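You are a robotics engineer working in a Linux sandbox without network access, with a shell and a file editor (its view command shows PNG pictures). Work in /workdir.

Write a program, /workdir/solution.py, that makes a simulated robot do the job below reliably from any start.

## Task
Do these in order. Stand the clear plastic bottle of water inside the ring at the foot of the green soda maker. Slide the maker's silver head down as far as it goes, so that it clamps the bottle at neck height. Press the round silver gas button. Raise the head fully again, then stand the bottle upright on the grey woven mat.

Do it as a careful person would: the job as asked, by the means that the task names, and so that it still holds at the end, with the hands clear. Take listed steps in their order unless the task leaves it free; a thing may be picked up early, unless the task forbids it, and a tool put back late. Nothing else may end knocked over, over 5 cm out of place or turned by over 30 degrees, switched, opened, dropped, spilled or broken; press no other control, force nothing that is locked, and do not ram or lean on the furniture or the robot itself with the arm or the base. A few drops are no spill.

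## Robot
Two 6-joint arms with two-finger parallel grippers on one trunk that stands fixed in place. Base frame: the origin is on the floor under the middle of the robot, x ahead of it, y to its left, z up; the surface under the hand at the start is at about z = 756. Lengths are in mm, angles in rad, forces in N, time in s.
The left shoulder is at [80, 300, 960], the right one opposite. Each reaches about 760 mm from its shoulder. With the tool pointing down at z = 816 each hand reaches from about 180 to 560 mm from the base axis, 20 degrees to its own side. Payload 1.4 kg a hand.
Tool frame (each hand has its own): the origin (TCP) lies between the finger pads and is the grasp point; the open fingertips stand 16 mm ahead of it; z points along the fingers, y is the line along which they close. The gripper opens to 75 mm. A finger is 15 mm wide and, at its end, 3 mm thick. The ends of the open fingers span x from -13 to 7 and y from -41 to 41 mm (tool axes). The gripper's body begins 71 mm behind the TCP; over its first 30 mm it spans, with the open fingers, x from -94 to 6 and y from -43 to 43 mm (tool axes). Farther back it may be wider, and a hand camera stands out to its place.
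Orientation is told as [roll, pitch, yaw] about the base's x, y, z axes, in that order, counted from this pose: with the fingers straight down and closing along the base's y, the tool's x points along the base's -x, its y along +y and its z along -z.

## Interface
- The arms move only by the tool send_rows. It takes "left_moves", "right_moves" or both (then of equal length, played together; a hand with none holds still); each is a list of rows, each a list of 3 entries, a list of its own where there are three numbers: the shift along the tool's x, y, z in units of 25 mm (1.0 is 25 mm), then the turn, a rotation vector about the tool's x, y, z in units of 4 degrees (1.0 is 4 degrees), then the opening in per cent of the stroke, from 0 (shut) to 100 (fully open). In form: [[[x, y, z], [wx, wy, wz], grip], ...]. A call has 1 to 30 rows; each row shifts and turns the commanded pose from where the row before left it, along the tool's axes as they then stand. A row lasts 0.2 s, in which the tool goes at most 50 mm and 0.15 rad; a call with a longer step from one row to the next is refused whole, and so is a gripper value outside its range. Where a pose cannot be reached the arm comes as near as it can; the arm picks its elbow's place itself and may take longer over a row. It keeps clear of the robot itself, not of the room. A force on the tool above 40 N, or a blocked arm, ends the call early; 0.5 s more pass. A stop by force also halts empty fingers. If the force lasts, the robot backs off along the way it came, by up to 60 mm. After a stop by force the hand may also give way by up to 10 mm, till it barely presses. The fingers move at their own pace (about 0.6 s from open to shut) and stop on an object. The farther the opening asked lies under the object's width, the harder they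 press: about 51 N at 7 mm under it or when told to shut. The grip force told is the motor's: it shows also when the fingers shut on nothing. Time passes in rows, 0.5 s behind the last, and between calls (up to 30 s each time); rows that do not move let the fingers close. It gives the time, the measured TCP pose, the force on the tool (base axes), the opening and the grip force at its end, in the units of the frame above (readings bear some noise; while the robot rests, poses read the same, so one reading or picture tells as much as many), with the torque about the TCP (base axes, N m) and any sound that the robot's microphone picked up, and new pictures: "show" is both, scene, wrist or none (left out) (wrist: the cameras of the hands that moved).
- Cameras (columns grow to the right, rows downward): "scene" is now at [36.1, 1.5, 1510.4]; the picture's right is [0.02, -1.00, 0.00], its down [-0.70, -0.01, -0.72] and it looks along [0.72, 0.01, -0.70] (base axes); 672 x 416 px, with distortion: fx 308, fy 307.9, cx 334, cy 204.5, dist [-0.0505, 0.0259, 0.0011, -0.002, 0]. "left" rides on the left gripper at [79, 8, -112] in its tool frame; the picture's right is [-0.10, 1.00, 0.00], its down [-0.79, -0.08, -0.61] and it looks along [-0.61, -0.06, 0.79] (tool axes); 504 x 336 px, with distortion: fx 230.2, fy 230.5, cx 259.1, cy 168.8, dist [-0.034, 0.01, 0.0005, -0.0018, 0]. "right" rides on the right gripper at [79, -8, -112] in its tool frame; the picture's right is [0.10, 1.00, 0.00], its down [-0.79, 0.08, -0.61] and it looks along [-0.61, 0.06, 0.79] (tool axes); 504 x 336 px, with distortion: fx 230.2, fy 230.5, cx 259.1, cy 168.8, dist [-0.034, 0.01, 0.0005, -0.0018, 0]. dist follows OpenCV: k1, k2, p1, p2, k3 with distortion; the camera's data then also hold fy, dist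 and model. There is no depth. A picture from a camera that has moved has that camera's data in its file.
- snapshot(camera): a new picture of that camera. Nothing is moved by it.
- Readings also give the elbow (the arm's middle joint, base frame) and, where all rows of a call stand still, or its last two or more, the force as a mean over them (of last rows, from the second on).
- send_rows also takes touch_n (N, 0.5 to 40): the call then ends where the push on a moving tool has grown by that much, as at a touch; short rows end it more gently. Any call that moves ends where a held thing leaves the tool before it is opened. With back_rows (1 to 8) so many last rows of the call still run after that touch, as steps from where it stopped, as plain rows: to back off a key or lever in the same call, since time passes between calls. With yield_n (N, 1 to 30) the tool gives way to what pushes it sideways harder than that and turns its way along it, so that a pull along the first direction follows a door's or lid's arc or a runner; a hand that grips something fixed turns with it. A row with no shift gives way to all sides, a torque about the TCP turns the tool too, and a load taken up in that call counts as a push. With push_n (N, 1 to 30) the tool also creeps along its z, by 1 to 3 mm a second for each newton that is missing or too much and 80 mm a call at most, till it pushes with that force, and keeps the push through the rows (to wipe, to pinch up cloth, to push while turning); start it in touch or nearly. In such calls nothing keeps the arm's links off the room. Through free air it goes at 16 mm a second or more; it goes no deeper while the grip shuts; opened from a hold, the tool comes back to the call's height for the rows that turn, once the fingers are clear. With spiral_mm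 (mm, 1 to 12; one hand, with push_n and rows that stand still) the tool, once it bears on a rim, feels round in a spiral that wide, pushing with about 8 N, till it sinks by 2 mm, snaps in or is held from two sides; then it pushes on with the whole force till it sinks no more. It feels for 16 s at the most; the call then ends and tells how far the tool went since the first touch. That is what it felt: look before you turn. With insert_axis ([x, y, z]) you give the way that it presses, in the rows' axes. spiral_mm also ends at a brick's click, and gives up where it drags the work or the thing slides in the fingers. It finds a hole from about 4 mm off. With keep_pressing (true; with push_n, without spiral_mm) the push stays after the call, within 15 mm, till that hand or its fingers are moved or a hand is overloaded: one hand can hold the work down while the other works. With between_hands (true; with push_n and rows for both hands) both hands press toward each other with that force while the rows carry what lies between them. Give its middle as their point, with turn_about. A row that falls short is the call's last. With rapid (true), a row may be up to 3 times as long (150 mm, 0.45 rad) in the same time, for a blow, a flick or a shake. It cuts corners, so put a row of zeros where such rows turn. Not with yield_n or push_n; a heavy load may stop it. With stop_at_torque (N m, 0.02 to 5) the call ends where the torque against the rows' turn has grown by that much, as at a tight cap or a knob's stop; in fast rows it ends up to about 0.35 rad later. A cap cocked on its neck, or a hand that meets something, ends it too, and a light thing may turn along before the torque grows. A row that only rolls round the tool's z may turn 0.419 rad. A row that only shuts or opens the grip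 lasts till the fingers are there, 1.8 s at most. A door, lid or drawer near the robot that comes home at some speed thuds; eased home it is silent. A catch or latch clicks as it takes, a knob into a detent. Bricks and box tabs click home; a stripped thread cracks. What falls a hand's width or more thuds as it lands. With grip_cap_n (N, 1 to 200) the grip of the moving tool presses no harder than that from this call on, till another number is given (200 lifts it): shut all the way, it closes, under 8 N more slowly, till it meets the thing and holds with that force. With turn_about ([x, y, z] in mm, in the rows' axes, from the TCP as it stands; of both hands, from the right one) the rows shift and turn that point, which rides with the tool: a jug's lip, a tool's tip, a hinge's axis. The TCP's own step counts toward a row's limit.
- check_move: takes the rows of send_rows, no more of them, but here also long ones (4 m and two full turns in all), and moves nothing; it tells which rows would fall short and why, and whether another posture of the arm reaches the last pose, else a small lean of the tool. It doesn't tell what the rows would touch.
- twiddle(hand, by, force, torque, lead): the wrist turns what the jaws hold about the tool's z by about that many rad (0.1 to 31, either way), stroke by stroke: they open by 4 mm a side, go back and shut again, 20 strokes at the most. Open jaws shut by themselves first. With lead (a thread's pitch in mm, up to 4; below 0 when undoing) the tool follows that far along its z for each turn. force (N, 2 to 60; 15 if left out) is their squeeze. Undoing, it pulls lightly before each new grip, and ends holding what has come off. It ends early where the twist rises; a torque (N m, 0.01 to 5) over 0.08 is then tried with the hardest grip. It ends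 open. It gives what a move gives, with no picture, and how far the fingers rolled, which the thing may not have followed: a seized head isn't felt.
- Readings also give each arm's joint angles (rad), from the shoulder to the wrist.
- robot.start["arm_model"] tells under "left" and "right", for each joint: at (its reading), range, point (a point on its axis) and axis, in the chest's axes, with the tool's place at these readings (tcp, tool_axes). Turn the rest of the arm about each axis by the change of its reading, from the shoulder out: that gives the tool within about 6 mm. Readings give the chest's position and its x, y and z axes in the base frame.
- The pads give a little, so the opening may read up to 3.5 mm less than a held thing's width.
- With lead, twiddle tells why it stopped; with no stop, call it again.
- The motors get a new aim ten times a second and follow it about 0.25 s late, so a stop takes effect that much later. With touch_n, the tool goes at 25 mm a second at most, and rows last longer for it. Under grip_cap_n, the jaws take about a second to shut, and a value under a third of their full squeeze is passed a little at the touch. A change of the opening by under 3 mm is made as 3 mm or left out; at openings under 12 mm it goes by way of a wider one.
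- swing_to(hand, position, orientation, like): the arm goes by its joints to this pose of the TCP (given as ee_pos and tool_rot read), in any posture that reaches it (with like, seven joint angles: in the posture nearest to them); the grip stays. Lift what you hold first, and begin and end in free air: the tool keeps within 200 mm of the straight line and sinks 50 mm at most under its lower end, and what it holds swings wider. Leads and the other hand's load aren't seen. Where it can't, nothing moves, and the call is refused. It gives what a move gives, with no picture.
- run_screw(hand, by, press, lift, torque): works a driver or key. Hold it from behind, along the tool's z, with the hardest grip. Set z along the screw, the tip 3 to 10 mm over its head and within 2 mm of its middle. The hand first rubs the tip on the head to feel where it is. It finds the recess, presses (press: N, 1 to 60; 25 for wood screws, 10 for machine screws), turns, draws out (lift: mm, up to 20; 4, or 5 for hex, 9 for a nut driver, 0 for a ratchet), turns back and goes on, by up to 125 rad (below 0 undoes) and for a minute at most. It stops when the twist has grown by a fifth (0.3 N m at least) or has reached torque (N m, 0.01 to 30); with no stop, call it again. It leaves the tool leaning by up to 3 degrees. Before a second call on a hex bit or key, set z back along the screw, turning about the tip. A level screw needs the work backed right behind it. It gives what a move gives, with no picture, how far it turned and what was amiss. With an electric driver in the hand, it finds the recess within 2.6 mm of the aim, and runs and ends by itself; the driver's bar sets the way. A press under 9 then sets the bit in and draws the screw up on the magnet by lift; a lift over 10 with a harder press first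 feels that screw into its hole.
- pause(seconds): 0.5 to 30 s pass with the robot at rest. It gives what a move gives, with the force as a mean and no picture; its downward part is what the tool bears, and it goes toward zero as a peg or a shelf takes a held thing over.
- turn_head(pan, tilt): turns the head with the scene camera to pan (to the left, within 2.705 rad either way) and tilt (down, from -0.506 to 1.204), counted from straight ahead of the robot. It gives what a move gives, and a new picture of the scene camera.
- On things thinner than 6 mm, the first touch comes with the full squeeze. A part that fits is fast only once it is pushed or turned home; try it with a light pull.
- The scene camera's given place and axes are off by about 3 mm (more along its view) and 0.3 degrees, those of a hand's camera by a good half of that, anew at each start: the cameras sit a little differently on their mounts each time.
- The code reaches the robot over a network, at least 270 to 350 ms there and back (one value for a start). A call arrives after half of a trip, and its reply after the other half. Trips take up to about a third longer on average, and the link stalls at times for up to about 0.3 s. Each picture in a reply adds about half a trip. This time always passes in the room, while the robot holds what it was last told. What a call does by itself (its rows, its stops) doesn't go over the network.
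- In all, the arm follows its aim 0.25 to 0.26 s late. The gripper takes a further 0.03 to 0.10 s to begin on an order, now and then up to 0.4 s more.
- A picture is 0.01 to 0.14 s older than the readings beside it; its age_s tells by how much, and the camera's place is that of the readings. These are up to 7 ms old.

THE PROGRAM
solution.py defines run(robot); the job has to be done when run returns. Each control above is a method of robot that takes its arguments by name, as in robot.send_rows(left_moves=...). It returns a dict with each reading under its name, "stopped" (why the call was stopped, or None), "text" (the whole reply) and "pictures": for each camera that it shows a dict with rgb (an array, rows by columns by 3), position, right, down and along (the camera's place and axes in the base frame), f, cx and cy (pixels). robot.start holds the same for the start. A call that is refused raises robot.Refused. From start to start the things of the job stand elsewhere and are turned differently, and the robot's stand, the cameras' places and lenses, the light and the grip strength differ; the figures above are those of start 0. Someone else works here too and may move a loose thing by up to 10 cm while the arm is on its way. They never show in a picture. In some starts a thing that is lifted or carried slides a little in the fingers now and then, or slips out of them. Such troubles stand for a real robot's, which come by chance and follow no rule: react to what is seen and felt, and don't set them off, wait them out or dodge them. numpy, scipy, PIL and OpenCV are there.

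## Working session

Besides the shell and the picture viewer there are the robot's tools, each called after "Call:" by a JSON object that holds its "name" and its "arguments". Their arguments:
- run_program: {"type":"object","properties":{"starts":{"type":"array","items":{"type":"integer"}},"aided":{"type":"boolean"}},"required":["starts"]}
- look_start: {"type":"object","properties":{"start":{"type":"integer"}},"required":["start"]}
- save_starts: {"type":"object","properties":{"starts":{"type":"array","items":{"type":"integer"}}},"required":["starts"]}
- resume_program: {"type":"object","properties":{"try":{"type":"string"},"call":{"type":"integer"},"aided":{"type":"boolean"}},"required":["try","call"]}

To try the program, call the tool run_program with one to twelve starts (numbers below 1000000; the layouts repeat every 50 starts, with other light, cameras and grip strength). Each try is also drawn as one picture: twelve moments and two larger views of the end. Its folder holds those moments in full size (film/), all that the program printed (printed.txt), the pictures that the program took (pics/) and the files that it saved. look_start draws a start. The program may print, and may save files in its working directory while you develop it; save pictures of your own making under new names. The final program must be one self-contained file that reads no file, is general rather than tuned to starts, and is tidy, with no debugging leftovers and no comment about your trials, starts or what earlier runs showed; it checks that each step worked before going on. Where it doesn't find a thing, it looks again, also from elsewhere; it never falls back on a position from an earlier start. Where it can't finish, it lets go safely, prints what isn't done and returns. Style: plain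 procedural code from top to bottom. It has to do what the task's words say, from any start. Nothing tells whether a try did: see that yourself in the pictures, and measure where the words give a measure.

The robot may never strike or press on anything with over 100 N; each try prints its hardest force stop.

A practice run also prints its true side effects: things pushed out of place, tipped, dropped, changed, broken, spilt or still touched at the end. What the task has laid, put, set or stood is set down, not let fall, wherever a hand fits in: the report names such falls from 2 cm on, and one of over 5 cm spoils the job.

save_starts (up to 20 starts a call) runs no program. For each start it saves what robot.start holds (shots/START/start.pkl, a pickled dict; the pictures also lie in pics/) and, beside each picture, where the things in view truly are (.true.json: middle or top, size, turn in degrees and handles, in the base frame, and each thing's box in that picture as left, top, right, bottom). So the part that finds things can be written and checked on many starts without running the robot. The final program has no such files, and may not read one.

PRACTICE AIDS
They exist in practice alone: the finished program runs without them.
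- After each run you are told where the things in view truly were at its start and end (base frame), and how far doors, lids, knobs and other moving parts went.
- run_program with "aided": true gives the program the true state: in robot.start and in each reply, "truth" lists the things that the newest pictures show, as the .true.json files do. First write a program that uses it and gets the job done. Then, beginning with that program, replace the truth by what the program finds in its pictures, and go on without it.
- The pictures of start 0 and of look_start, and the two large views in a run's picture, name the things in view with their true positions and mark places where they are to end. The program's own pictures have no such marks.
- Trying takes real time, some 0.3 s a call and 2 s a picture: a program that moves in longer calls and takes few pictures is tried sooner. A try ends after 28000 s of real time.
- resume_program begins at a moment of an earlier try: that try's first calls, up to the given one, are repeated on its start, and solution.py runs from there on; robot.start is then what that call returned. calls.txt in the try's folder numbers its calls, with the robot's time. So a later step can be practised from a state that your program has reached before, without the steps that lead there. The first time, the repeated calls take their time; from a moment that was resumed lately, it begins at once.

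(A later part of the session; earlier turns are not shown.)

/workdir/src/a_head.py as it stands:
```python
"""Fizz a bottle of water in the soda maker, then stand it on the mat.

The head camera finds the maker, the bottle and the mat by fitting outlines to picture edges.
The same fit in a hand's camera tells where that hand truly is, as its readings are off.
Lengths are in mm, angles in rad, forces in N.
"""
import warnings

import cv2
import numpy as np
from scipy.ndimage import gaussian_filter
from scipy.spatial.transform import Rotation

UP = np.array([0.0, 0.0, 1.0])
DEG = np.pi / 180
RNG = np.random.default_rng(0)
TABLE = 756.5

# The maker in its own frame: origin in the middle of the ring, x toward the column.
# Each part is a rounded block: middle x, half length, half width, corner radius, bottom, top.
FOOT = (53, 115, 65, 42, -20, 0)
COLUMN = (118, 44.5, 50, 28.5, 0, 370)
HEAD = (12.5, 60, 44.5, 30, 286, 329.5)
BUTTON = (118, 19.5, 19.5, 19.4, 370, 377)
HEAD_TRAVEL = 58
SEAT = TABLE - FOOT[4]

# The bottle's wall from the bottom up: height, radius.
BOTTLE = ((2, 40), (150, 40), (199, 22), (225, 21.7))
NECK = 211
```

```bash
cd /workdir; cat dev/xlib.py; cat dev/p1.py; cat dev/s1.py; cat dev/d1.py; cat dev/v2.py; cat dev/mont.py
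```

```text
import numpy as np, cv2, pickle, warnings
from scipy.spatial.transform import Rotation as Rot
np.set_printoptions(precision=1,suppress=True,linewidth=200)
UP=np.array([0,0,1.]); DOWN=np.diag([-1.,1,-1]); rad=np.radians
LOG=[]; S={}; A={}
KP=np.array([80,80,80,11,11,11.])*1000
def pose_of(r,h): return np.array(r[h+'_ee_pos'],float), Rot.from_euler('xyz',r[h+'_tool_rot']).as_matrix()@DOWN
def euler_of(R):
    with warnings.catch_warnings():
        warnings.simplefilter('ignore')
        return Rot.from_matrix(R@DOWN).as_euler('xyz').tolist()
def aim(az,dip=0.,roll=0.):
    return Rot.from_euler('z',az).as_matrix()@Rot.from_euler('y',dip-np.pi/2).as_matrix()@DOWN@Rot.from_euler('z',roll).as_matrix()
L1,L2=264.,252.3
def base_of(h): return np.array([60,300. if h=='left' else -300.,960])
def ik(hand,p,R):
    base=base_of(hand); x,y,z=R.T
    W=p-166.6*z-43.6*x
    d=W-base; a=np.arctan2(d[1],d[0]); out=np.array([np.cos(a),np.sin(a),0]); n=np.cross(UP,out)
    h=z-n*(z@n); h/=np.linalg.norm(h)
    yaw=np.arcsin(np.clip(z@n,-1,1)); x0=np.cross(n,h)
    roll=np.arctan2(np.cross(x0,x)@z,x0@x)
    J4=W-73.9*h
    r=(J4-base)@out-20; zz=J4[2]-960; D=np.hypot(r,zz)
    j2=np.arctan2(r,zz)-np.arccos(np.clip((L1**2+D*D-L2**2)/(2*L1*D),-1,1))
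    j3=np.pi-np.arccos(np.clip((L1**2+L2**2-D*D)/(2*L1*L2),-1,1))+0.240
    j4=np.arctan2(h@out,h[2])-j2-j3; j4=(j4+np.pi)%(2*np.pi)-np.pi
    return np.array([a,j2,j3,j4,yaw,roll])
def fk(hand,q):
    out=np.array([np.cos(q[0]),np.sin(q[0]),0]); n=np.cross(UP,out); d=lambda a: out*np.sin(a)+UP*np.cos(a)
    h=d(q[1]+q[2]+q[3]); W=base_of(hand)+20*out+L1*d(q[1])+L2*d(q[1]+q[2]-.24)+73.9*h
    z=h*np.cos(q[4])+n*np.sin(q[4]); x0=np.cross(n,h); x=x0*np.cos(q[5])+np.cross(z,x0)*np.sin(q[5])
    return W+166.6*z+43.6*x,np.c_[x,np.cross(z,x),z]
def lever(hand,q):
    z=fk(hand,q)[0][2]; return np.array([(fk(hand,q+1e-4*e)[0][2]-z)/1e-4 for e in np.eye(6)])
def init(robot):
    S['robot']=robot; S['r']=robot.start
    for h in('left','right'):
        A[h]=dict(want=pose_of(robot.start,h),cmd=pose_of(robot.start,h),load=0.,trim=np.zeros(6),grip=100 if robot.start[h+'_width']>70 else 0)
    LOG.append(('start',robot.start,{h:dict(A[h]) for h in A}))
def thing(name,r=None):
    for e in ([(0,r)] if r else LOG[::-1]):
        t=e[1].get('truth')
        if isinstance(t,dict): t=t.get('things',t)
        for x in t or []:
            if x['name']==name: return x
def note(tag,r,h=None):
    if 'left_ee_pos' in r or 'right_ee_pos' in r: S['r']={**S['r'],**r}
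    LOG.append((tag,r,{k:dict(A[k]) for k in A}))
    if h:
        p,R=pose_of(r,h); wp,wR=A[h]['want']
        snd=[l for l in r['text'].split('\n') if 'sound' in l or 'heard' in l]
        print(f"{len(LOG)-1} {tag:6s} t={r['time_s']:.0f} p={p} dp={p-wp} dR={np.degrees(Rot.from_matrix(wR.T@R).as_rotvec())} ld={A[h]['load']:.1f} F={r[h+'_ft_force']} w={r[h+'_width']}",(r['stopped'] or '')[:60],snd or '',r.get(h+'_mean force',''))
    if r.get('pictures') and r.get('truth'):
        t=thing('soda bottle',r); hd=thing('soda maker head',r); m=thing('soda maker bottle seat',r); b=thing('soda maker gas button',r)
        print('       bottle',t and (t['centre'],t['tilt'],t['foot_top_z']),'head',hd and hd['now'],'seat',m and (m['top'],m['yaw']),'btn',b and b['now'])
    return r
def go(h,p=None,R=None,grip=None,load=None,trim=None,tag='go',show='none',step=30,turn=.12,hold=0,n=1,**kw):
    a=A[h]; p0,R0=a['want']; p=p0 if p is None else np.array(p,float); R=R0 if R is None else R
    load=a['load'] if load is None else load; trim=a['trim'] if trim is None else trim
    if grip is not None: a['grip']=grip
    w=Rot.from_matrix(R0.T@R).as_rotvec()
    n=max(n,int(np.ceil(max(np.linalg.norm(p-p0)/step,np.linalg.norm(w)/turn,abs(load-a['load'])/1.5))))
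    rows=[]; cp,cR=a['cmd']
    for t in np.arange(1,n+1)/n:
        q=ik(h,p0+(p-p0)*t,R0@Rot.from_rotvec(w*t).as_matrix())
        np_,nR=fk(h,q+lever(h,q)*(a['load']+(load-a['load'])*t)/KP+a['trim']+(trim-a['trim'])*t)
        rows.append([(cR.T@(np_-cp)/25).tolist(),(Rot.from_matrix(cR.T@nR).as_rotvec()/rad(4)).tolist(),a['grip']]); cp,cR=np_,nR
    rows+=[[[0,0,0],[0,0,0],a['grip']]]*hold
    while len(rows)>30:
        r=S['robot'].send_rows(**{h+'_moves':rows[:30]},**kw); rows=rows[30:]
        if r['stopped']: rows=[]; break
    if rows: r=S['robot'].send_rows(**{h+'_moves':rows},show=show,**kw)
    a.update(want=(p,R),cmd=(cp,cR),load=load,trim=trim); note(tag,r,h)
    if r['stopped']: a.update(want=pose_of(r,h),cmd=pose_of(r,h),load=0.,trim=np.zeros(6))
    return r
def settle(h,n=3,tol=1.5,gain=.8,**kw):
    a=A[h]
    for i in range(n):
        p,R=pose_of(S['r'],h)
        if np.linalg.norm(p-a['want'][0])<tol and Rot.from_matrix(R.T@a['want'][1]).magnitude()<rad(1): break
        go(h,trim=a['trim']+gain*(ik(h,*a['want'])-ik(h,p,R)),tag='settle',n=2,hold=1,**kw)
def swing(h,p,R,tag='swing'):
    r=S['robot'].swing_to(hand=h,position=[float(v) for v in p],orientation=euler_of(R)); P=(np.array(p,float),R); A[h].update(want=P,cmd=P,load=0.,trim=np.zeros(6)); return note(tag,r,h)
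def snap(c='scene',tag='snap'): return note(tag,S['robot'].snapshot(camera=c))
def head(pan,tilt): return note('head',S['robot'].turn_head(pan=pan,tilt=tilt))
def lift(h,ang=0.7):
    p,R=A[h]['want']; b=base_of(h); d=p-b; d[2]=0; d/=np.linalg.norm(d); sh=b+20*d; n=np.cross(d,UP)
    for a in (ang/2,ang):
        Q=Rot.from_rotvec(n*a).as_matrix(); go(h,sh+Q@(p-sh),Q@R,tag='lift')
def save(): pickle.dump(LOG,open('log.pkl','wb'))
def pulse(h,peak,tag='pulse',show='scene',rate=1.5,hold=3,**kw):
    a=A[h]; q=ik(h,*a['want']); lv=lever(h,q)/KP; n=int(np.ceil(abs(peak-a['load'])/rate)); m=int(np.ceil(abs(peak-a['load'])/4))
    rows=[]; cp,cR=a['cmd']
    for ld in [*np.linspace(a['load'],peak,n+1)[1:],*[peak]*hold,*np.linspace(peak,a['load'],m+1)[1:]]:
        np_,nR=fk(h,q+lv*ld+a['trim'])
        rows.append([(cR.T@(np_-cp)/25).tolist(),(Rot.from_matrix(cR.T@nR).as_rotvec()/rad(4)).tolist(),a['grip']]); cp,cR=np_,nR
    r=S['robot'].send_rows(**{h+'_moves':rows},show=show,**kw); note(f'{tag}{peak}',r,h); return r
LO=np.array([-2.58,-1.536,0.5,-1.536,-1.536,-2.06]);HI=np.array([2.58,2.059,3.054,1.536,1.536,2.06])
def margin(h,p,R,load=0):
    q=ik(h,p,R); q2=q+lever(h,q)*load/KP
    if np.linalg.norm(fk(h,q)[0]-p)>1: return -1
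    return min((q-LO).min(),(HI-q).min(),(q2-LO).min(),(HI-q2).min())
def jgo(h,q,tag='jgo',show='none'):
    a=A[h]; cp,cR=a['cmd']; q0=ik(h,cp,cR); n=2
    while True:
        P=[fk(h,q0+(q-q0)*t) for t in np.linspace(0,1,n+1)]
        if all(np.linalg.norm(u[0]-v[0])<45 and Rot.from_matrix(u[1].T@v[1]).magnitude()<.14 for u,v in zip(P,P[1:])): break
        n+=1
    rows=[]
    for np_,nR in P[1:]:
        rows.append([(cR.T@(np_-cp)/25).tolist(),(Rot.from_matrix(cR.T@nR).as_rotvec()/rad(4)).tolist(),a['grip']]); cp,cR=np_,nR
    for k in range(0,n,30): r=S['robot'].send_rows(**{h+'_moves':rows[k:k+30]})
    a.update(want=P[-1],cmd=P[-1],load=0.,trim=np.zeros(6)); return note(tag,r,h)
def run(robot):
    init(robot)
    try:
        for h,s in (('left',1),('right',-1)):
            q=ik(h,*A[h]['cmd']); jgo(h,q-[0,.7,0,0,0,0]); jgo(h,np.array([q[0],-.35,1.6,.3,0,0])); jgo(h,np.array([s*.5,-.35,1.6,.3,0,0]))
        head(0,0.9)
        if not thing('soda maker bottle seat'): head(.7,.9)
        s=thing('soda maker bottle seat'); seat=np.array(s['top']); yaw=rad(s['yaw']+90)
        head(float(np.arctan2(seat[1]-100,seat[0])),0.95)
        b=np.array(thing('soda bottle')['centre']); h='right'
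        m,az=max((min(margin(h,np.r_[b[:2],972]-k*aim(rad(az))[:,2],aim(rad(az)),ld) for k,ld in ((60,0),(6,7)))-abs(rad(az-45)-yaw)*.2,az) for az in range(0,121,5))
        R=aim(rad(az)); z=R[:,2]; P=np.r_[b[:2],972]
        jgo(h,ik(h,P-60*z+[0,0,130],R)); snap()
        b=np.array(thing('soda bottle')['centre']); 
        if np.linalg.norm(b[:2]-P[:2])>5: print('MOVED at hover',b[:2]-P[:2])
        P=np.r_[b[:2],972]
        go(h,P-60*z+[0,0,130]); go(h,P-60*z); settle(h); go(h,show='both',tag='stand')
        b=np.array(thing('soda bottle')['centre']); 
        if np.linalg.norm(b[:2]-P[:2])>5: print('MOVED at standoff',b[:2]-P[:2])
        else:
            go(h,P-10*z,step=12); settle(h); go(h,show='both',tag='near')
            go(h,P-60*z)
        go(h,A[h]['want'][0]+[0,0,130])
        R=aim(yaw+rad(45),0); z=R[:,2]
        go(h,np.r_[seat[:2],1110]-130*z,R); settle(h); go(h,show='both',tag='maker')
    finally: save()
from d1 import *
from tab import truth
import time,io,contextlib
exec(open('../src/a_head.py').read()+open('../src/b_see.py').read())
np.set_printoptions(precision=2,suppress=True)
cases=[]
for s,L in logs('012').items():
    for i in (7,8,10):
        if 'scene' in L[i][1].get('pictures',{}): cases.append((f'{s}:{i}',L[i][1]['pictures']['scene'],truth(s)))
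if len(sys.argv)>1: cases=[(str(s),start(s)['pictures']['scene'],truth(s)) for s in range(50)]
for name,c,T in cases:
    t0=time.time(); o=io.StringIO()
    with contextlib.redirect_stdout(o): m=find_maker(c,0.8); b=find_bottle(c); mat=find_mat(c)
    st=T['soda maker bottle seat']; out=[name]
    if m: out+=[(m['seat']-st['top'])[:2].round(1),round(m['yaw']/DEG-st['yaw']-90,1),'drop',round(head_drop(c,m),1)]
    else: out+=['NO MAKER']
    out+=['B',(b-T['soda bottle']['centre'])[:2].round(1) if b is not None else 'NONE']
    if mat:
        C=np.array(T['woven table mat']['corners'],np.float32)[:,:2]; d=np.array([cv2.pointPolygonTest(C,(float(p[0]),float(p[1])),True) for p in mat[0]])
        out+=['M',int(mat[1].max()),int((d-mat[1]).min())]
    else: out+=['NO MAT']
    x=o.getvalue().split('\n'); print(*out,'|',x[0][12:16],x[-2][13:25],f'{time.time()-t0:.0f}s')
from geo import *
from mont import *
import glob
def logs(run): return {int(f.split('start')[1].split('/')[0]):pickle.load(open(f,'rb')) for f in sorted(glob.glob(f'/workdir/runs/{run}_start*/log.pkl'),key=lambda f:int(f.split('start')[1].split('/')[0]))}
def tr(L,i,name):
    for e in L[i::-1]:
        for x in e[1].get('truth') or []:
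            if x['name']==name: return x
if __name__=='__main__':
  ims=[]
  for s,L in logs('012').items():
    for i,(t,r,a) in enumerate(L):
        if t==sys.argv[1]:
            c=r['pictures']['right']; im=c['rgb'].copy(); b=np.array(tr(L,i,'soda bottle')['centre'])-[0,0,112]
            for z,rr in PROF[2:]: draw(im,c,place(circ(0,rr),z,[*b,0]),1,(0,0))
            ims.append(lab(cv2.addWeighted(im,.4,c['rgb'],.6,0)[::-1,::-1],s))
  mont(ims,4,'../v/a.png')
from vis import *
from xlib import ik as ik6, fk as fk6, lever, KP
np.set_printoptions(precision=1,suppress=True,linewidth=200)
D=pickle.load(open('fit1.pkl','rb'))[1]
def maker_outline(c,m,drop=.8,D=D):
    e=local(c,m); P,T,k,_=edges(D,e['position'],drop); ok=visible(D,e['position'],P,drop); P,T=P[ok],T[ok]
    Q=Rot.from_euler('z',m[3]).as_matrix(); return P@Q.T+m[:3],T@Q.T
def inview(c,P,pad=0):
    uv=project(c,P); h,w=c['rgb'].shape[:2]; d=P-c['position']
    return (uv[:,0]>pad)&(uv[:,0]<w-pad)&(uv[:,1]>pad)&(uv[:,1]<h-pad)&(d@c['along']>.5*np.linalg.norm(d,axis=1))
def inv_move(c,d,pivot):
    Q=Rot.from_rotvec(d[3:]).as_matrix().T; e=dict(c); e['position']=pivot+Q@(c['position']-pivot-d[:3])
    for k in('right','down','along'): e[k]=Q@c[k]
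    return e
def true_cam(c,m,b,pivot,n=60000):
    F=edge_field(c['rgb']); e=c
    for sp,nn in ((np.array([13,13,13,.06,.06,.06]),n),(np.array([4,4,4,.02,.02,.02]),10000),(np.array([2,2,2,.01,.01,.01]),4000)):
        P,T=maker_outline(e,m)
        if b is not None:
            P2,T2=bottle_outline(e['position']-b,6); P=np.vstack([P,P2+b]); T=np.vstack([T,T2])
        ok=inview(e,P); d,s=fit(e,F,P[ok],T[ok],pivot,sp,nn); e=inv_move(e,d,pivot)
    return e,s,P[ok]
def axes(c): return np.c_[c['right'],c['down'],c['along']]
def true_tool(c,e,p,R):
    Q=axes(e)@axes(c).T; return e['position']+Q@(p-c['position']),Q@R
if __name__=='__main__':
    print(D); ims=[]; G={}
    for s,L in logs('012').items():
        st=tr(L,9,'soda maker bottle seat'); m=np.r_[st['top'],np.radians(st['yaw']+90)]; b=np.array(tr(L,9,'soda bottle')['centre'])-[0,0,112]
        for i,(t,r,a) in enumerate(L):
            if t in('stand','near','maker'):
                c=r['pictures']['right']; p,R=pose_of(r,'right')
                e,sc,P=true_cam(c,m,b if t!='maker' else None,p+60*R[:,2]); pt,Rt=true_tool(c,e,p,R); G[s,t]=(c,e,p,R,pt,Rt,m,b,sc)
                print(s,t,f'{sc:.2f}','dp',pt-p,'dq',np.degrees(ik6('right',pt,Rt)-ik6('right',p,R)),'j5',np.degrees(ik6('right',p,R)[4]).round())
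                if t=='maker': im=c['rgb'].copy(); dots(im,e,P); ims.append(lab(im[::-1,::-1],s))
    mont(ims,4,'../v/a.png'); pickle.dump(G,open('gt12.pkl','wb'))
import sys,pickle,cv2,numpy as np
def mont(ims,cols,out,scale=1):
    ims=[cv2.resize(np.ascontiguousarray(i),None,fx=scale,fy=scale,interpolation=cv2.INTER_CUBIC) if scale!=1 else i for i in ims]
    H=max(i.shape[0] for i in ims);W=max(i.shape[1] for i in ims)
    rows=(len(ims)+cols-1)//cols
    M=np.zeros((rows*H,cols*W,3),np.uint8)
    for k,i in enumerate(ims): M[k//cols*H:k//cols*H+i.shape[0],k%cols*W:k%cols*W+i.shape[1]]=i
    cv2.imwrite(out,M[...,::-1])
def lab(im,t):
    im=np.ascontiguousarray(im).copy(); cv2.putText(im,str(t),(3,14),0,.5,(255,255,0),1); return im
if __name__=='__main__':
    L=pickle.load(open(sys.argv[1]+'/log.pkl','rb')); cam=sys.argv[2]
    idx=[int(a) for a in sys.argv[5:]] or [i for i,e in enumerate(L) if cam in e[1].get('pictures',{})]
    mont([lab(L[i][1]['pictures'][cam]['rgb'],f'{i} {L[i][0]}') for i in idx],int(sys.argv[3]),'/workdir/v/a.png',float(sys.argv[4]))
```

```bash
cd /workdir/dev; cat geo.py; cat vis.py; cat tab.py; sed -i 's/C=np.array(T\[.woven table mat.\]\[.corners.\],np.float32)\[:,:2\]/C=np.ascontiguousarray(np.array(T["woven table mat"]["corners"],np.float32)[:,:2])/' s1.py; python s1.py 2>&1 | tail -40
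```

```text
from kin import *
from scipy.optimize import least_squares
from scipy.ndimage import map_coordinates, gaussian_filter
def rrect(cx,hl,hw,r,n=9,m=6):
    pts=[]
    C=[(hl-r,hw-r),(-hl+r,hw-r),(-hl+r,-hw+r),(hl-r,-hw+r)]
    for k in range(4):
        a=np.linspace(k*np.pi/2,(k+1)*np.pi/2,n); arc=np.array(C[k])+r*np.c_[np.cos(a),np.sin(a)]
        nxt=np.array(C[(k+1)%4])+r*np.array([np.cos(a[-1]),np.sin(a[-1])])
        pts+= [arc, arc[-1]+(nxt-arc[-1])*np.linspace(0,1,m+2)[1:-1,None]]
    return np.vstack(pts)+[cx,0]
def circ(cx,r,n=48): a=np.linspace(0,2*np.pi,n,endpoint=False); return np.c_[cx+r*np.cos(a),r*np.sin(a)]
def place(o,z,m):
    c,s=np.cos(m[3]),np.sin(m[3]); return np.c_[m[0]+c*o[:,0]-s*o[:,1],m[1]+s*o[:,0]+c*o[:,1],np.full(len(o),m[2]+z)]
def draw(im,c,P,sc,org,col=(255,255,0),closed=True):
    uv=(project(c,P)-org+.5)*sc-.5
    cv2.polylines(im,[np.round(uv*16).astype(np.int32)],closed,col,1,cv2.LINE_AA,4)
def crop(c,x0,y0,x1,y1,sc):
    return cv2.resize(np.ascontiguousarray(c['rgb'][y0:y1,x0:x1]),None,fx=sc,fy=sc,interpolation=cv2.INTER_CUBIC)
def moved(c,d,about=None):
    Q=Rot.from_rotvec(d[3:]).as_matrix(); e=dict(c); about=c['position'] if about is None else about
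    e['position']=about+Q@(c['position']-about)+d[:3]
    for k in('right','down','along'): e[k]=Q@c[k]
    return e
D0=dict(bc=53,bl=115,bw=65,br=40,bh=20,cc=118,cl=45,cw=50,cr=30,ct=370,hc=13,hl=58,hw=45,hr=30,h0=284,h1=330,tr=21,tt=377,nl=20)
def solids(D,drop=0):
    return [((D['bc'],D['bl'],D['bw'],D['br']),-D['bh'],0),((D['cc'],D['cl'],D['cw'],D['cr']),0,D['ct']),((D['hc'],D['hl'],D['hw'],D['hr']),D['h0']-drop,D['h1']-drop),((D['cc'],D['tr'],D['tr'],D['tr']-.01),D['ct'],D['tt'])]
def sdf(sh,z0,z1,P):
    q=np.abs(P[...,:2]-[sh[0],0])-[sh[1]-sh[3],sh[2]-sh[3]]
    d=np.linalg.norm(np.maximum(q,0),axis=-1)+np.minimum(q.max(-1),0)-sh[3]
    return np.maximum(d,np.maximum(z0-P[...,2],P[...,2]-z1))
def edges(D,eye,drop=0,sel=None):
    """points, tangents in the maker frame; sel freezes the choice"""
    out=[];newsel=[]
    for k,(sh,z0,z1) in enumerate(solids(D,drop)):
        o=rrect(*sh,n=7,m=8 if k<3 else 0); t=np.roll(o,-1,0)-np.roll(o,1,0); t/=np.linalg.norm(t,axis=1)[:,None]+1e-9
        n=np.c_[t[:,1],-t[:,0]]; front=((eye[:2]-o)*n).sum(1)>0
        top=~front if eye[2]>z1 else front; bot=front if eye[2]>z0 else ~front
        if k==1: bot=bot&False
        if k==2 : top=top|(front&(eye[2]>z1)); bot=bot|front
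        if sel: top,bot=sel[k]
        newsel.append((top,bot))
        for z,w in ((z1,top),(z0,bot)):
            out.append(np.c_[o[w],np.full(w.sum(),z),t[w],np.zeros(w.sum()),np.full(w.sum(),k)])
        if k<3:
            f=rrect(*sh,n=40,m=0)-eye[:2]; mid=np.array([sh[0],0])-eye[:2]; a=np.arctan2(f@[-mid[1],mid[0]],f@mid)
            N=40 if k==1 else 4
            for i in (a.argmin(),a.argmax()):
                out.append(np.c_[np.tile(f[i]+eye[:2],(N,1)),np.linspace(z0,z1,N+2)[1:-1],np.tile([0,0,1,k],(N,1))])
    E=np.vstack(out); return E[:,:3],E[:,3:6],E[:,6].astype(int),newsel
def visible(D,eye,P,drop=0):
    d=eye-P; d/=np.linalg.norm(d,axis=1)[:,None]; Q=P[:,None]+d[:,None]*np.arange(4,500,6)[None,:,None]
    return np.all([sdf(*s,Q).min(1)>-1.5 for s in solids(D,drop)],0)
def local(c,m):
    Q=Rot.from_euler('z',-m[3]).as_matrix(); e=dict(c); e['position']=Q@(c['position']-m[:3])
    for k in('right','down','along'): e[k]=Q@c[k]
    return e
def green(rgb):
    f=gaussian_filter(rgb.astype(float),(0.6,.6,0)); return (f[...,1]-f[...,0])/(f[...,1]+f[...,0]+20)
def sample(im,uv):
    if im.ndim==2: return map_coordinates(im,[uv[...,1],uv[...,0]],order=1,mode='nearest')
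    return np.stack([sample(im[...,k],uv) for k in range(im.shape[2])],-1)
def seek(im,uv,n,reach):
    s=np.arange(-reach-1,reach+1.01,.25); v=sample(im,uv[:,None]+n[:,None]*s[None,:,None])
    g=np.linalg.norm(v[:,8:]-v[:,:-8],axis=-1) if v.ndim==3 else np.abs(v[:,8:]-v[:,:-8]); s=s[4:-4]
    i=(g*np.exp(-.5*(s/reach)**2)).argmax(1); return s[i],g[np.arange(len(i)),i]
PROF=np.array([(0,37),(4,40),(140,40),(160,38),(180,31),(200,22),(225,22)],float)
from d1 import *
import time
rng=np.random.default_rng(0)
def edge_field(rgb,wl=1.,wc=1.,blur=.9):
    f=rgb.astype(np.float32); r,g,b=f[...,0],f[...,1],f[...,2]; out=0
    for w,chs in ((wl,[(r+g+b)/3]),(wc,[r-g,(r+g)/2-b])):
        z=0; e=0
        for ch in chs:
            d=gaussian_filter(ch,blur,(0,1))+1j*gaussian_filter(ch,blur,(1,0)); z=z+d*d; e=e+np.abs(d)**2
        out=out+w*z/(cv2.dilate(e.astype(np.float32),np.ones((3,3)))+3*np.median(e))
    return out/(wl+wc)
PROFILE=np.array([(0,38),(3,40),(150,40),(199,22),(225,21.7)],float)
def bottle_outline(eye,step=4,prof=None,arcs=True):
    """outline in the bottle's frame as seen from eye"""
    prof=PROFILE if prof is None else prof
    P=[];T=[]; a0=np.arctan2(eye[1],eye[0]); d=np.hypot(eye[0],eye[1])
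    for (z0,r0),(z1,r1) in zip(prof[1:],prof[2:]):
        k=(r1-r0)/(z1-z0); c=(r0+k*(eye[2]-z0))/d
        if abs(c)>=1: continue
        for a in (a0-np.arccos(c),a0+np.arccos(c)):
            u=np.array([np.cos(a),np.sin(a),0]); 
            for z in np.arange(z0+step/2,z1,step): P.append(u*(r0+k*(z-z0))+UP*z); T.append(u*k+UP)
    for z,r,span in ((225,prof[-1,1],np.pi),(1,prof[1,1]-.7,1.4)):
        for a in a0+np.arange(-span,span,step/r)+step/r/2:
            P.append([r*np.cos(a),r*np.sin(a),z]); T.append([-np.sin(a),np.cos(a),0])
    return np.array(P),np.array(T)
def fit(cam,field,P,T,pivot,spread,n=20000,wt=None,prior=.01):
    """best shift and turn about the pivot"""
    d=project(cam,P+T)-project(cam,P); w=np.exp(-2j*np.arctan2(d[:,0],-d[:,1]))*(1 if wt is None else wt); w=w/np.abs(w).sum()
    F=np.dstack([field.real,field.imag]).astype(np.float32); spread=np.array(spread,float); X=rng.normal(size=(n,6))
    Q=(P-pivot)
    def score(X):
        D=X*spread; R=Rot.from_rotvec(D[:,3:]).as_matrix()
        uv=project(cam,np.einsum('nij,mj->nmi',R,Q)+pivot+D[:,None,:3]).astype(np.float32)
        v=cv2.remap(F,uv,None,cv2.INTER_LINEAR)
        return v[...,0]@w.real-v[...,1]@w.imag-prior*(X*X*(spread>0)).sum(1)/2
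    s=np.concatenate([score(x) for x in np.array_split(X,len(X)//4000+1)])
    X=X[np.argsort(-s)[:POP]]; s=np.sort(s)[::-1][:POP]
    for k in range(GEN):
        a,b=rng.integers(POP,size=(2,POP))
        if k<GEN//2: Y=X+rng.normal(size=X.shape)*.1*rng.random((POP,1))+(X[a]-X[b])*.1*rng.random((POP,1))
        else: Y=X+(X[np.argsort(-s)[rng.integers(POP//10,size=POP)]]-X)*rng.random((POP,1))**.3+(X[a]-X[b])*.6*rng.random((POP,1))
        t=score(Y); up=t>s; X[up]=Y[up]; s[up]=t[up]
    return X[s.argmax()]*spread,s.max()
POP,GEN=300,60
def hand_bottle(c,foot,axis=UP,spread=(13,13,13,.06,.06,0),field=None,prof=None,n=20000):
    field=edge_field(c['rgb']) if field is None else field; neck=foot+axis*210
    for sp,nn in ((np.array(spread),n),(np.array(spread)*.3,3000)):
        R=Rot.align_vectors([axis],[UP])[0].as_matrix(); foot=neck-210*axis
        P,T=bottle_outline(R.T@(c['position']-foot),3,prof); P=P@R.T+foot; T=T@R.T
        uv=project(c,P); ok=(uv[:,1]>0)&(uv[:,1]<330)&((P-c['position'])@c['along']>30)
        d,s=fit(c,field,P[ok],T[ok],neck,sp,nn); neck=neck+d[:3]; axis=Rot.from_rotvec(d[3:]).apply(axis)
    R=Rot.align_vectors([axis],[UP])[0].as_matrix(); foot=neck-210*axis
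    P,T=bottle_outline(R.T@(c['position']-foot),3,prof)
    return neck,axis,s,P@R.T+foot
def dots(im,c,P,sc=1,org=(0,0),col=(255,255,0)):
    P=P[(P-c['position'])@c['along']>30]
    for u in (project(c,P)-org+.5)*sc-.5:
        if abs(u).max()<3000: cv2.circle(im,tuple(np.round(u*16).astype(int).tolist()),12,col,-1,cv2.LINE_AA,4)
if __name__=='__main__':
    np.set_printoptions(precision=1,suppress=True)
    ims=[]
    for s,L in logs('012').items():
        o=[]
        for i,(t,r,a) in enumerate(L):
            if t in('stand','near'):
                c=r['pictures']['right']; b=np.array(tr(L,9,'soda bottle')['centre'])-[0,0,112]; p,R=pose_of(r,'right'); t0=time.time()
                neck,axis,sc,P=hand_bottle(c,b)
                o.append(f'{t} {R.T@(neck-b-210*UP)} {np.degrees(R.T@axis)[1:]} {sc:.2f} {time.time()-t0:.1f}s')
                if t==sys.argv[1]:
                    im=crop(c,150,0,390,220,2); dots(im,c,P,2,(150,0)); ims.append(lab(im[::-1,::-1],s))
        print(s,*o)
    mont(ims,4,'../v/a.png')
import json,pickle,numpy as np
def truth(s):
    T={}
    for c in ['scene','left','right']:
        for t in json.load(open(f'/workdir/shots/{s}/pics/000_{c}.true.json'))['things']: T.setdefault(t['name'],t)
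    return T
if __name__=='__main__':
  for s in range(30,50):
    T=truth(s)
    d=pickle.load(open(f'shots/{s}/start.pkl','rb'))
    g=lambda n,k: T.get(n,{}).get(k)
    print(s,'bot',g('soda bottle','centre'),'seat',g('soda maker bottle seat','top'),g('soda maker bottle seat','yaw'),'mat',g('woven table mat','centre'),d['head pan, tilt'], np.round(d['left_ee_pos']),np.round(d['right_ee_pos']))
  print(truth(17)['woven table mat'])
1:7 [1.6 6.6] 0.3 drop -0.2 B [3.6 4.6] M 168 -11 | 0.52  [0.56 0.24  2s
1:8 [4.2 5.4] 0.6 drop 0.7 B [5.8 4.4] M 170 -9 | 0.52  [0.54 0.28  2s
1:10 [4.  5.4] 0.6 drop 0.5 B [5.8 4.4] M 170 -9 | 0.52  [0.54 0.23  2s
2:7 [6.1 3.8] 0.4 drop 0.2 B [4.3 1.7] M 172 -13 | 0.49  [0.57 0.22  2s
2:8 [8.9 3.8] 0.7 drop 1.5 B [6.6 2.7] M 173 -15 | 0.48  [0.6  0.16  2s
2:10 [9.1 3.8] 0.7 drop 1.5 B [6.7 2.8] M 173 -16 | 0.48  [0.6  0.14  2s
3:7 [6.5 0.6] 0.4 drop -0.2 B [ 5.9 -3.3] M 171 -13 | 0.50  [0.57 0.16  2s
3:8 [6.3 0.9] 0.2 drop 0.1 B [ 6.2 -3.2] M 172 -11 | 0.49  [0.55 0.17  2s
3:10 [6.3 0.8] 0.2 drop 0.2 B [ 6.2 -3.2] M 172 -13 | 0.49  [0.57 0.15  2s
8:7 [0.9 2.3] 0.5 drop 0.4 B [1.8 0.2] M 170 -13 | 0.52  [0.57 0.15  1s
8:8 [1.7 3.1] 0.4 drop 1.0 B [2.6 0.7] M 171 -13 | 0.52  [0.57 0.14  1s
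8:10 [1.8 3. ] 0.4 drop 1.0 B [2.6 0.6] M 171 -13 | 0.52  [0.57 0.15  1s
9:7 [1.2 0.7] 0.8 drop 0.4 B [ 1.9 -2.3] M 171 -14 | 0.51  [0.58 0.46  2s
9:8 [1.7 0.7] 0.9 drop -0.0 B [ 2.4 -1.7] M 169 -13 | 0.50  [0.55 0.19  2s
9:10 [1.6 0.9] 0.9 drop 0.1 B [ 2.5 -1.8] M 171 -13 | 0.50  [0.54 0.41  2s
11:7 [-2.5  3.5] -0.3 drop 4.7 B [-2.5  4.4] M 168 -13 | 0.41  [0.51 0.21  2s
11:8 [-2.5  1.6] -0.1 drop 4.6 B [-1.5  2.3] M 168 -13 | 0.41  [0.53 0.21  2s
11:10 [-2.4  1.7] -0.2 drop 4.5 B [-2.3  2.7] M 168 -13 | 0.41  [0.54 0.21  2s
17:7 [-0.2 -1.2] 0.1 drop 0.9 B [ 2.4 -0.5] M 104 -10 | 0.49  [0.61 0.16  2s
17:8 [-0.7 -0.9] 0.2 drop 0.4 B [ 2.4 -0.4] M 116 -9 | 0.51  [0.64 0.26  2s
17:10 [-0.8 -0.9] 0.2 drop 0.4 B [ 2.3 -0.4] M 116 -9 | 0.51  [0.65 0.26  2s
29:7 [11.6  5.6] 0.7 drop 1.2 B [11.8  4.8] M 168 -15 | 0.46  [0.56 0.2   2s
29:8 [12.9  2.9] 0.9 drop 2.1 B [13.   2.3] M 172 -19 | 0.46  [0.56 0.45  2s
29:10 [12.7  3. ] 0.9 drop 2.1 B [13.   2.2] M 172 -19 | 0.46  [0.56 0.46  2s
32:7 [ 3. -1.] 0.2 drop 1.5 B [ 4. -1.] M 168 -12 | 0.51  [0.51 0.23  2s
32:8 [ 3.3 -2.2] 0.2 drop 1.0 B [ 4.8 -2.4] M 168 -12 | 0.47  [0.52 0.17  2s
32:10 [ 3.9 -2.3] 0.2 drop 1.3 B [ 4.9 -2.5] M 168 -13 | 0.47  [0.51 0.16  2s
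36:7 [ 2.  -3.2] 0.1 drop 3.5 B [ 6.4 -6. ] M 168 -17 | 0.44  [0.44 0.32  2s
36:8 [-1.3 -4.1] 0.1 drop 3.6 B [ 2.6 -5.2] M 168 -17 | 0.42  [0.45 0.24  2s
36:10 [-1.3 -4.2] 0.1 drop 3.9 B [ 2.6 -5.2] M 168 -17 | 0.42  [0.46 0.23  2s
42:7 [3.9 2.8] 1.0 drop 1.3 B [ 5.7 -1.4] M 169 -11 | 0.50  [0.51 0.16  2s
42:8 [4.4 2.8] 1.0 drop 1.1 B [ 5.2 -0.9] M 171 -13 | 0.51  [0.52 0.15  2s
42:10 [4.1 2.8] 1.1 drop 1.1 B [ 5.1 -0.7] M 171 -13 | 0.51  [0.53 0.15  2s
45:7 [-1.   3.2] 0.3 drop 0.4 B [0.  2.6] M 168 -11 | 0.49  [0.58 0.19  2s
45:8 [0.2 2.4] 0.1 drop 1.5 B [1.8 1.4] M 168 -10 | 0.49  [0.58 0.24  2s
45:10 [0.3 2.3] 0.2 drop 1.3 B [1.8 1.4] M 168 -10 | 0.49  [0.57 0.24  2s
```

View /workdir/start0/pics/000_scene.png

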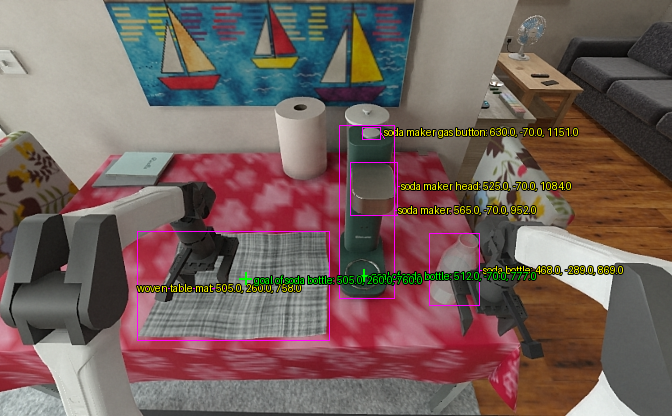

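```bash
cd /workdir/dev; python s1.py x 2>&1 | tail -50
```

```text
0 [6.7 0.3] 0.7 drop 0.3 B [ 8.7 -2.4] M 171 -12 | 0.56  [0.4  0.25  1s
1 [1.  6.4] 0.2 drop -0.4 B [2.7 4.4] M 168 -48 | 0.53  [0.54 0.17  1s
2 [3.7 1.2] 0.9 drop 0.1 B [2.1 0.4] M 172 -14 | 0.49  [0.59 0.22  1s
3 [4.8 0. ] 0.6 drop -0.8 B [ 4.7 -3. ] M 167 -70 | 0.49  [0.57 0.16  1s
4 [-3.5  4.3] 0.1 drop -1.0 B [-2.5  3.2] M 168 -48 | 0.50  [0.55 0.18  1s
5 [12.5  6.2] 0.8 drop 1.0 B [12.2  4.1] M 172 -16 | 0.52  [0.55 0.23  1s
6 [ 1.  -1.1] 0.1 drop -0.0 B [ 2.3 -3.8] M 168 -12 | 0.52  [0.55 0.23  1s
7 [20.4 -2.2] 1.2 drop 6.8 B [14.3 -7.9] M 167 -11 | 0.50  [0.33 0.24  1s
8 [-0.2  1.4] 0.6 drop 0.6 B [ 0.8 -0.8] M 172 -29 | 0.50  [0.55 0.15  1s
9 [0.7 0. ] 0.7 drop 0.2 B [ 1.5 -3.1] M 170 -192 | 0.51  [0.57 0.24  1s
10 [ 0.3 -3.2] 0.4 drop 1.6 B [ 3.4 -4.4] M 168 -16 | 0.47  [0.53 0.15  1s
11 [-0.7  4.1] -0.2 drop 3.1 B [0.5 3.9] M 168 -39 | 0.43  [0.53 0.19  1s
12 [0.5 5. ] -0.2 drop 0.3 B [1.7 3.6] M 168 -18 | 0.52  [0.53 0.22  2s
13 [-1.8 -3.2] -0.1 drop 1.4 B [-1.2 -5.2] M 171 -14 | 0.53  [0.46 0.24  1s
14 [ 1.1 -4.1] -0.5 drop 0.6 B [ 2.2 -6.6] M 171 -47 | 0.48  [0.45 0.16  2s
15 [-0.7 -1.9] 0.4 drop 0.4 B [ 1.4 -4.4] M 168 -14 | 0.50  [0.53 0.21  1s
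16 [ 6.6 -0.9] 0.5 drop 1.1 B [ 5.3 -3.7] M 172 -21 | 0.52  [0.55 0.21  1s
17 [-1.6 -1.1] 0.1 drop 1.5 B [ 1.6 -0.5] M 100 -7 | 0.27  [0.62 0.18  2s
18 [0.1 0.3] 0.4 drop 1.9 B [ 2.5 -0.7] M 168 -191 | 0.53  [0.38 0.23  2s
19 [-0.3  0.6] 0.3 drop 0.8 B [0.3 0.5] M 168 -54 | 0.50  [0.52 0.2   2s
20 [4.4 1.4] 0.7 drop 0.3 B [ 4.6 -0.5] M 172 -11 | 0.50  [0.51 0.24  2s
21 [ 7.7 -0.2] 0.5 drop 2.6 B [10.  -1.5] M 168 -11 | 0.53  [0.48 0.25  2s
22 [-1.3  5.4] 0.5 drop -1.2 B [0.2 3.6] M 168 -14 | 0.55  [0.47 0.23  2s
23 [3.7 0.5] 0.3 drop 1.9 B [ 6.7 -1.3] M 169 -11 | 0.51  [0.37 0.2   2s
24 [5.6 1.4] 0.5 drop 0.4 B [ 3.9 -0.1] M 172 -14 | 0.52  [0.58 0.23  2s
25 [0.2 5.4] 0.9 drop 0.6 B [3.2 3.8] M 170 -15 | 0.54  [0.5  0.23  2s
26 [3.4 3.8] 0.0 drop 1.8 B [4.6 3.1] M 168 -31 | 0.47  [0.47 0.22  2s
27 [-1.9  4.8] 0.4 drop 1.6 B [0.7 4. ] M 168 -13 | 0.47  [0.58 0.21  2s
28 [ 4.3 -0.8] 0.8 drop 0.7 B [ 5.7 -5. ] M 171 -12 | 0.53  [0.49 0.14  2s
29 [12.2  4.5] 1.0 drop 2.0 B [12.5  4.1] M 171 -54 | 0.46  [0.57 0.23  2s
30 [ 9.2 -1.5] 1.2 drop 0.4 B [ 8.6 -3. ] M 174 -25 | 0.49  [0.62 0.23  2s
31 [1.3 2.9] 0.1 drop 1.3 B [2.8 1.6] M 170 -36 | 0.49  [0.47 0.26  2s
32 [ 2.6 -0.9] 0.3 drop 0.8 B [ 4.3 -1. ] M 168 -11 | 0.54  [0.51 0.24  2s
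33 [4.5 4.5] 0.7 drop 1.9 B [7. 3.] M 164 -187 | 0.44  [0.57 0.18  2s
34 [-1.  1.] 0.4 drop 2.3 B [ 0.4 -2.2] M 168 -13 | 0.56  [0.3  0.23  2s
35 [-1.9  0.1] 0.6 drop 0.3 B [-0.3 -2.1] M 169 -16 | 0.54  [0.58 0.28  2s
36 [ 2.  -4.4] 0.2 drop 3.0 B [ 6.8 -8.5] M 168 -29 | 0.44  [0.34 0.18  2s
37 [11.6 -4.5] 0.6 drop -0.7 B [13.4 -9.8] M 164 -16 | 0.48  [0.67 0.55  2s
38 [ 0.9 -2.6] 0.2 drop 1.6 B [ 4.4 -4.6] M 168 -15 | 0.50  [0.55 0.23  2s
39 [-7.7 -0.3] -0.3 drop -1.2 B [-6.8 -0.7] M 168 -43 | 0.46  [0.55 0.19  2s
40 [ 4.2 -5.4] 0.4 drop -0.3 B [ 4.1 -7.5] M 164 -16 | 0.53  [0.55 0.14  2s
41 [ 5.4 -3.4] 0.0 drop 0.1 B [ 4.8 -4.4] M 172 -35 | 0.52  [0.45 0.19  1s
42 [4.3 2.8] 0.8 drop 0.6 B [ 5.7 -1.6] M 171 -47 | 0.53  [0.52 0.13  2s
43 [10.5 -4.9] 0.9 drop 0.6 B [ 8.8 -9.2] M 172 -15 | 0.51  [0.61 0.24  2s
44 [ 3.4 -1.9] 0.5 drop 0.7 B [ 3.8 -6.1] M 171 -14 | 0.52  [0.51 0.24  2s
45 [-1.9  3.5] 0.3 drop 0.8 B [-0.4  2.7] M 167 -11 | 0.51  [0.36 0.33  1s
46 [4.4 4.1] 0.1 drop -1.4 B [3.8 1.8] M 171 -12 | 0.55  [0.53 0.21  1s
47 [ 1.4 -3.1] 0.7 drop 0.2 B [ 2.6 -4.8] M 168 -15 | 0.49  [0.49 0.22  2s
48 [4.4 1.4] 0.7 drop 1.1 B [ 2.4 -1.9] M 171 -10 | 0.50  [0.47 0.25  2s
49 [12.4  3.3] 0.6 drop 1.7 B [13.7  2.3] M 169 -47 | 0.51  [0.48 0.21  2s
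```

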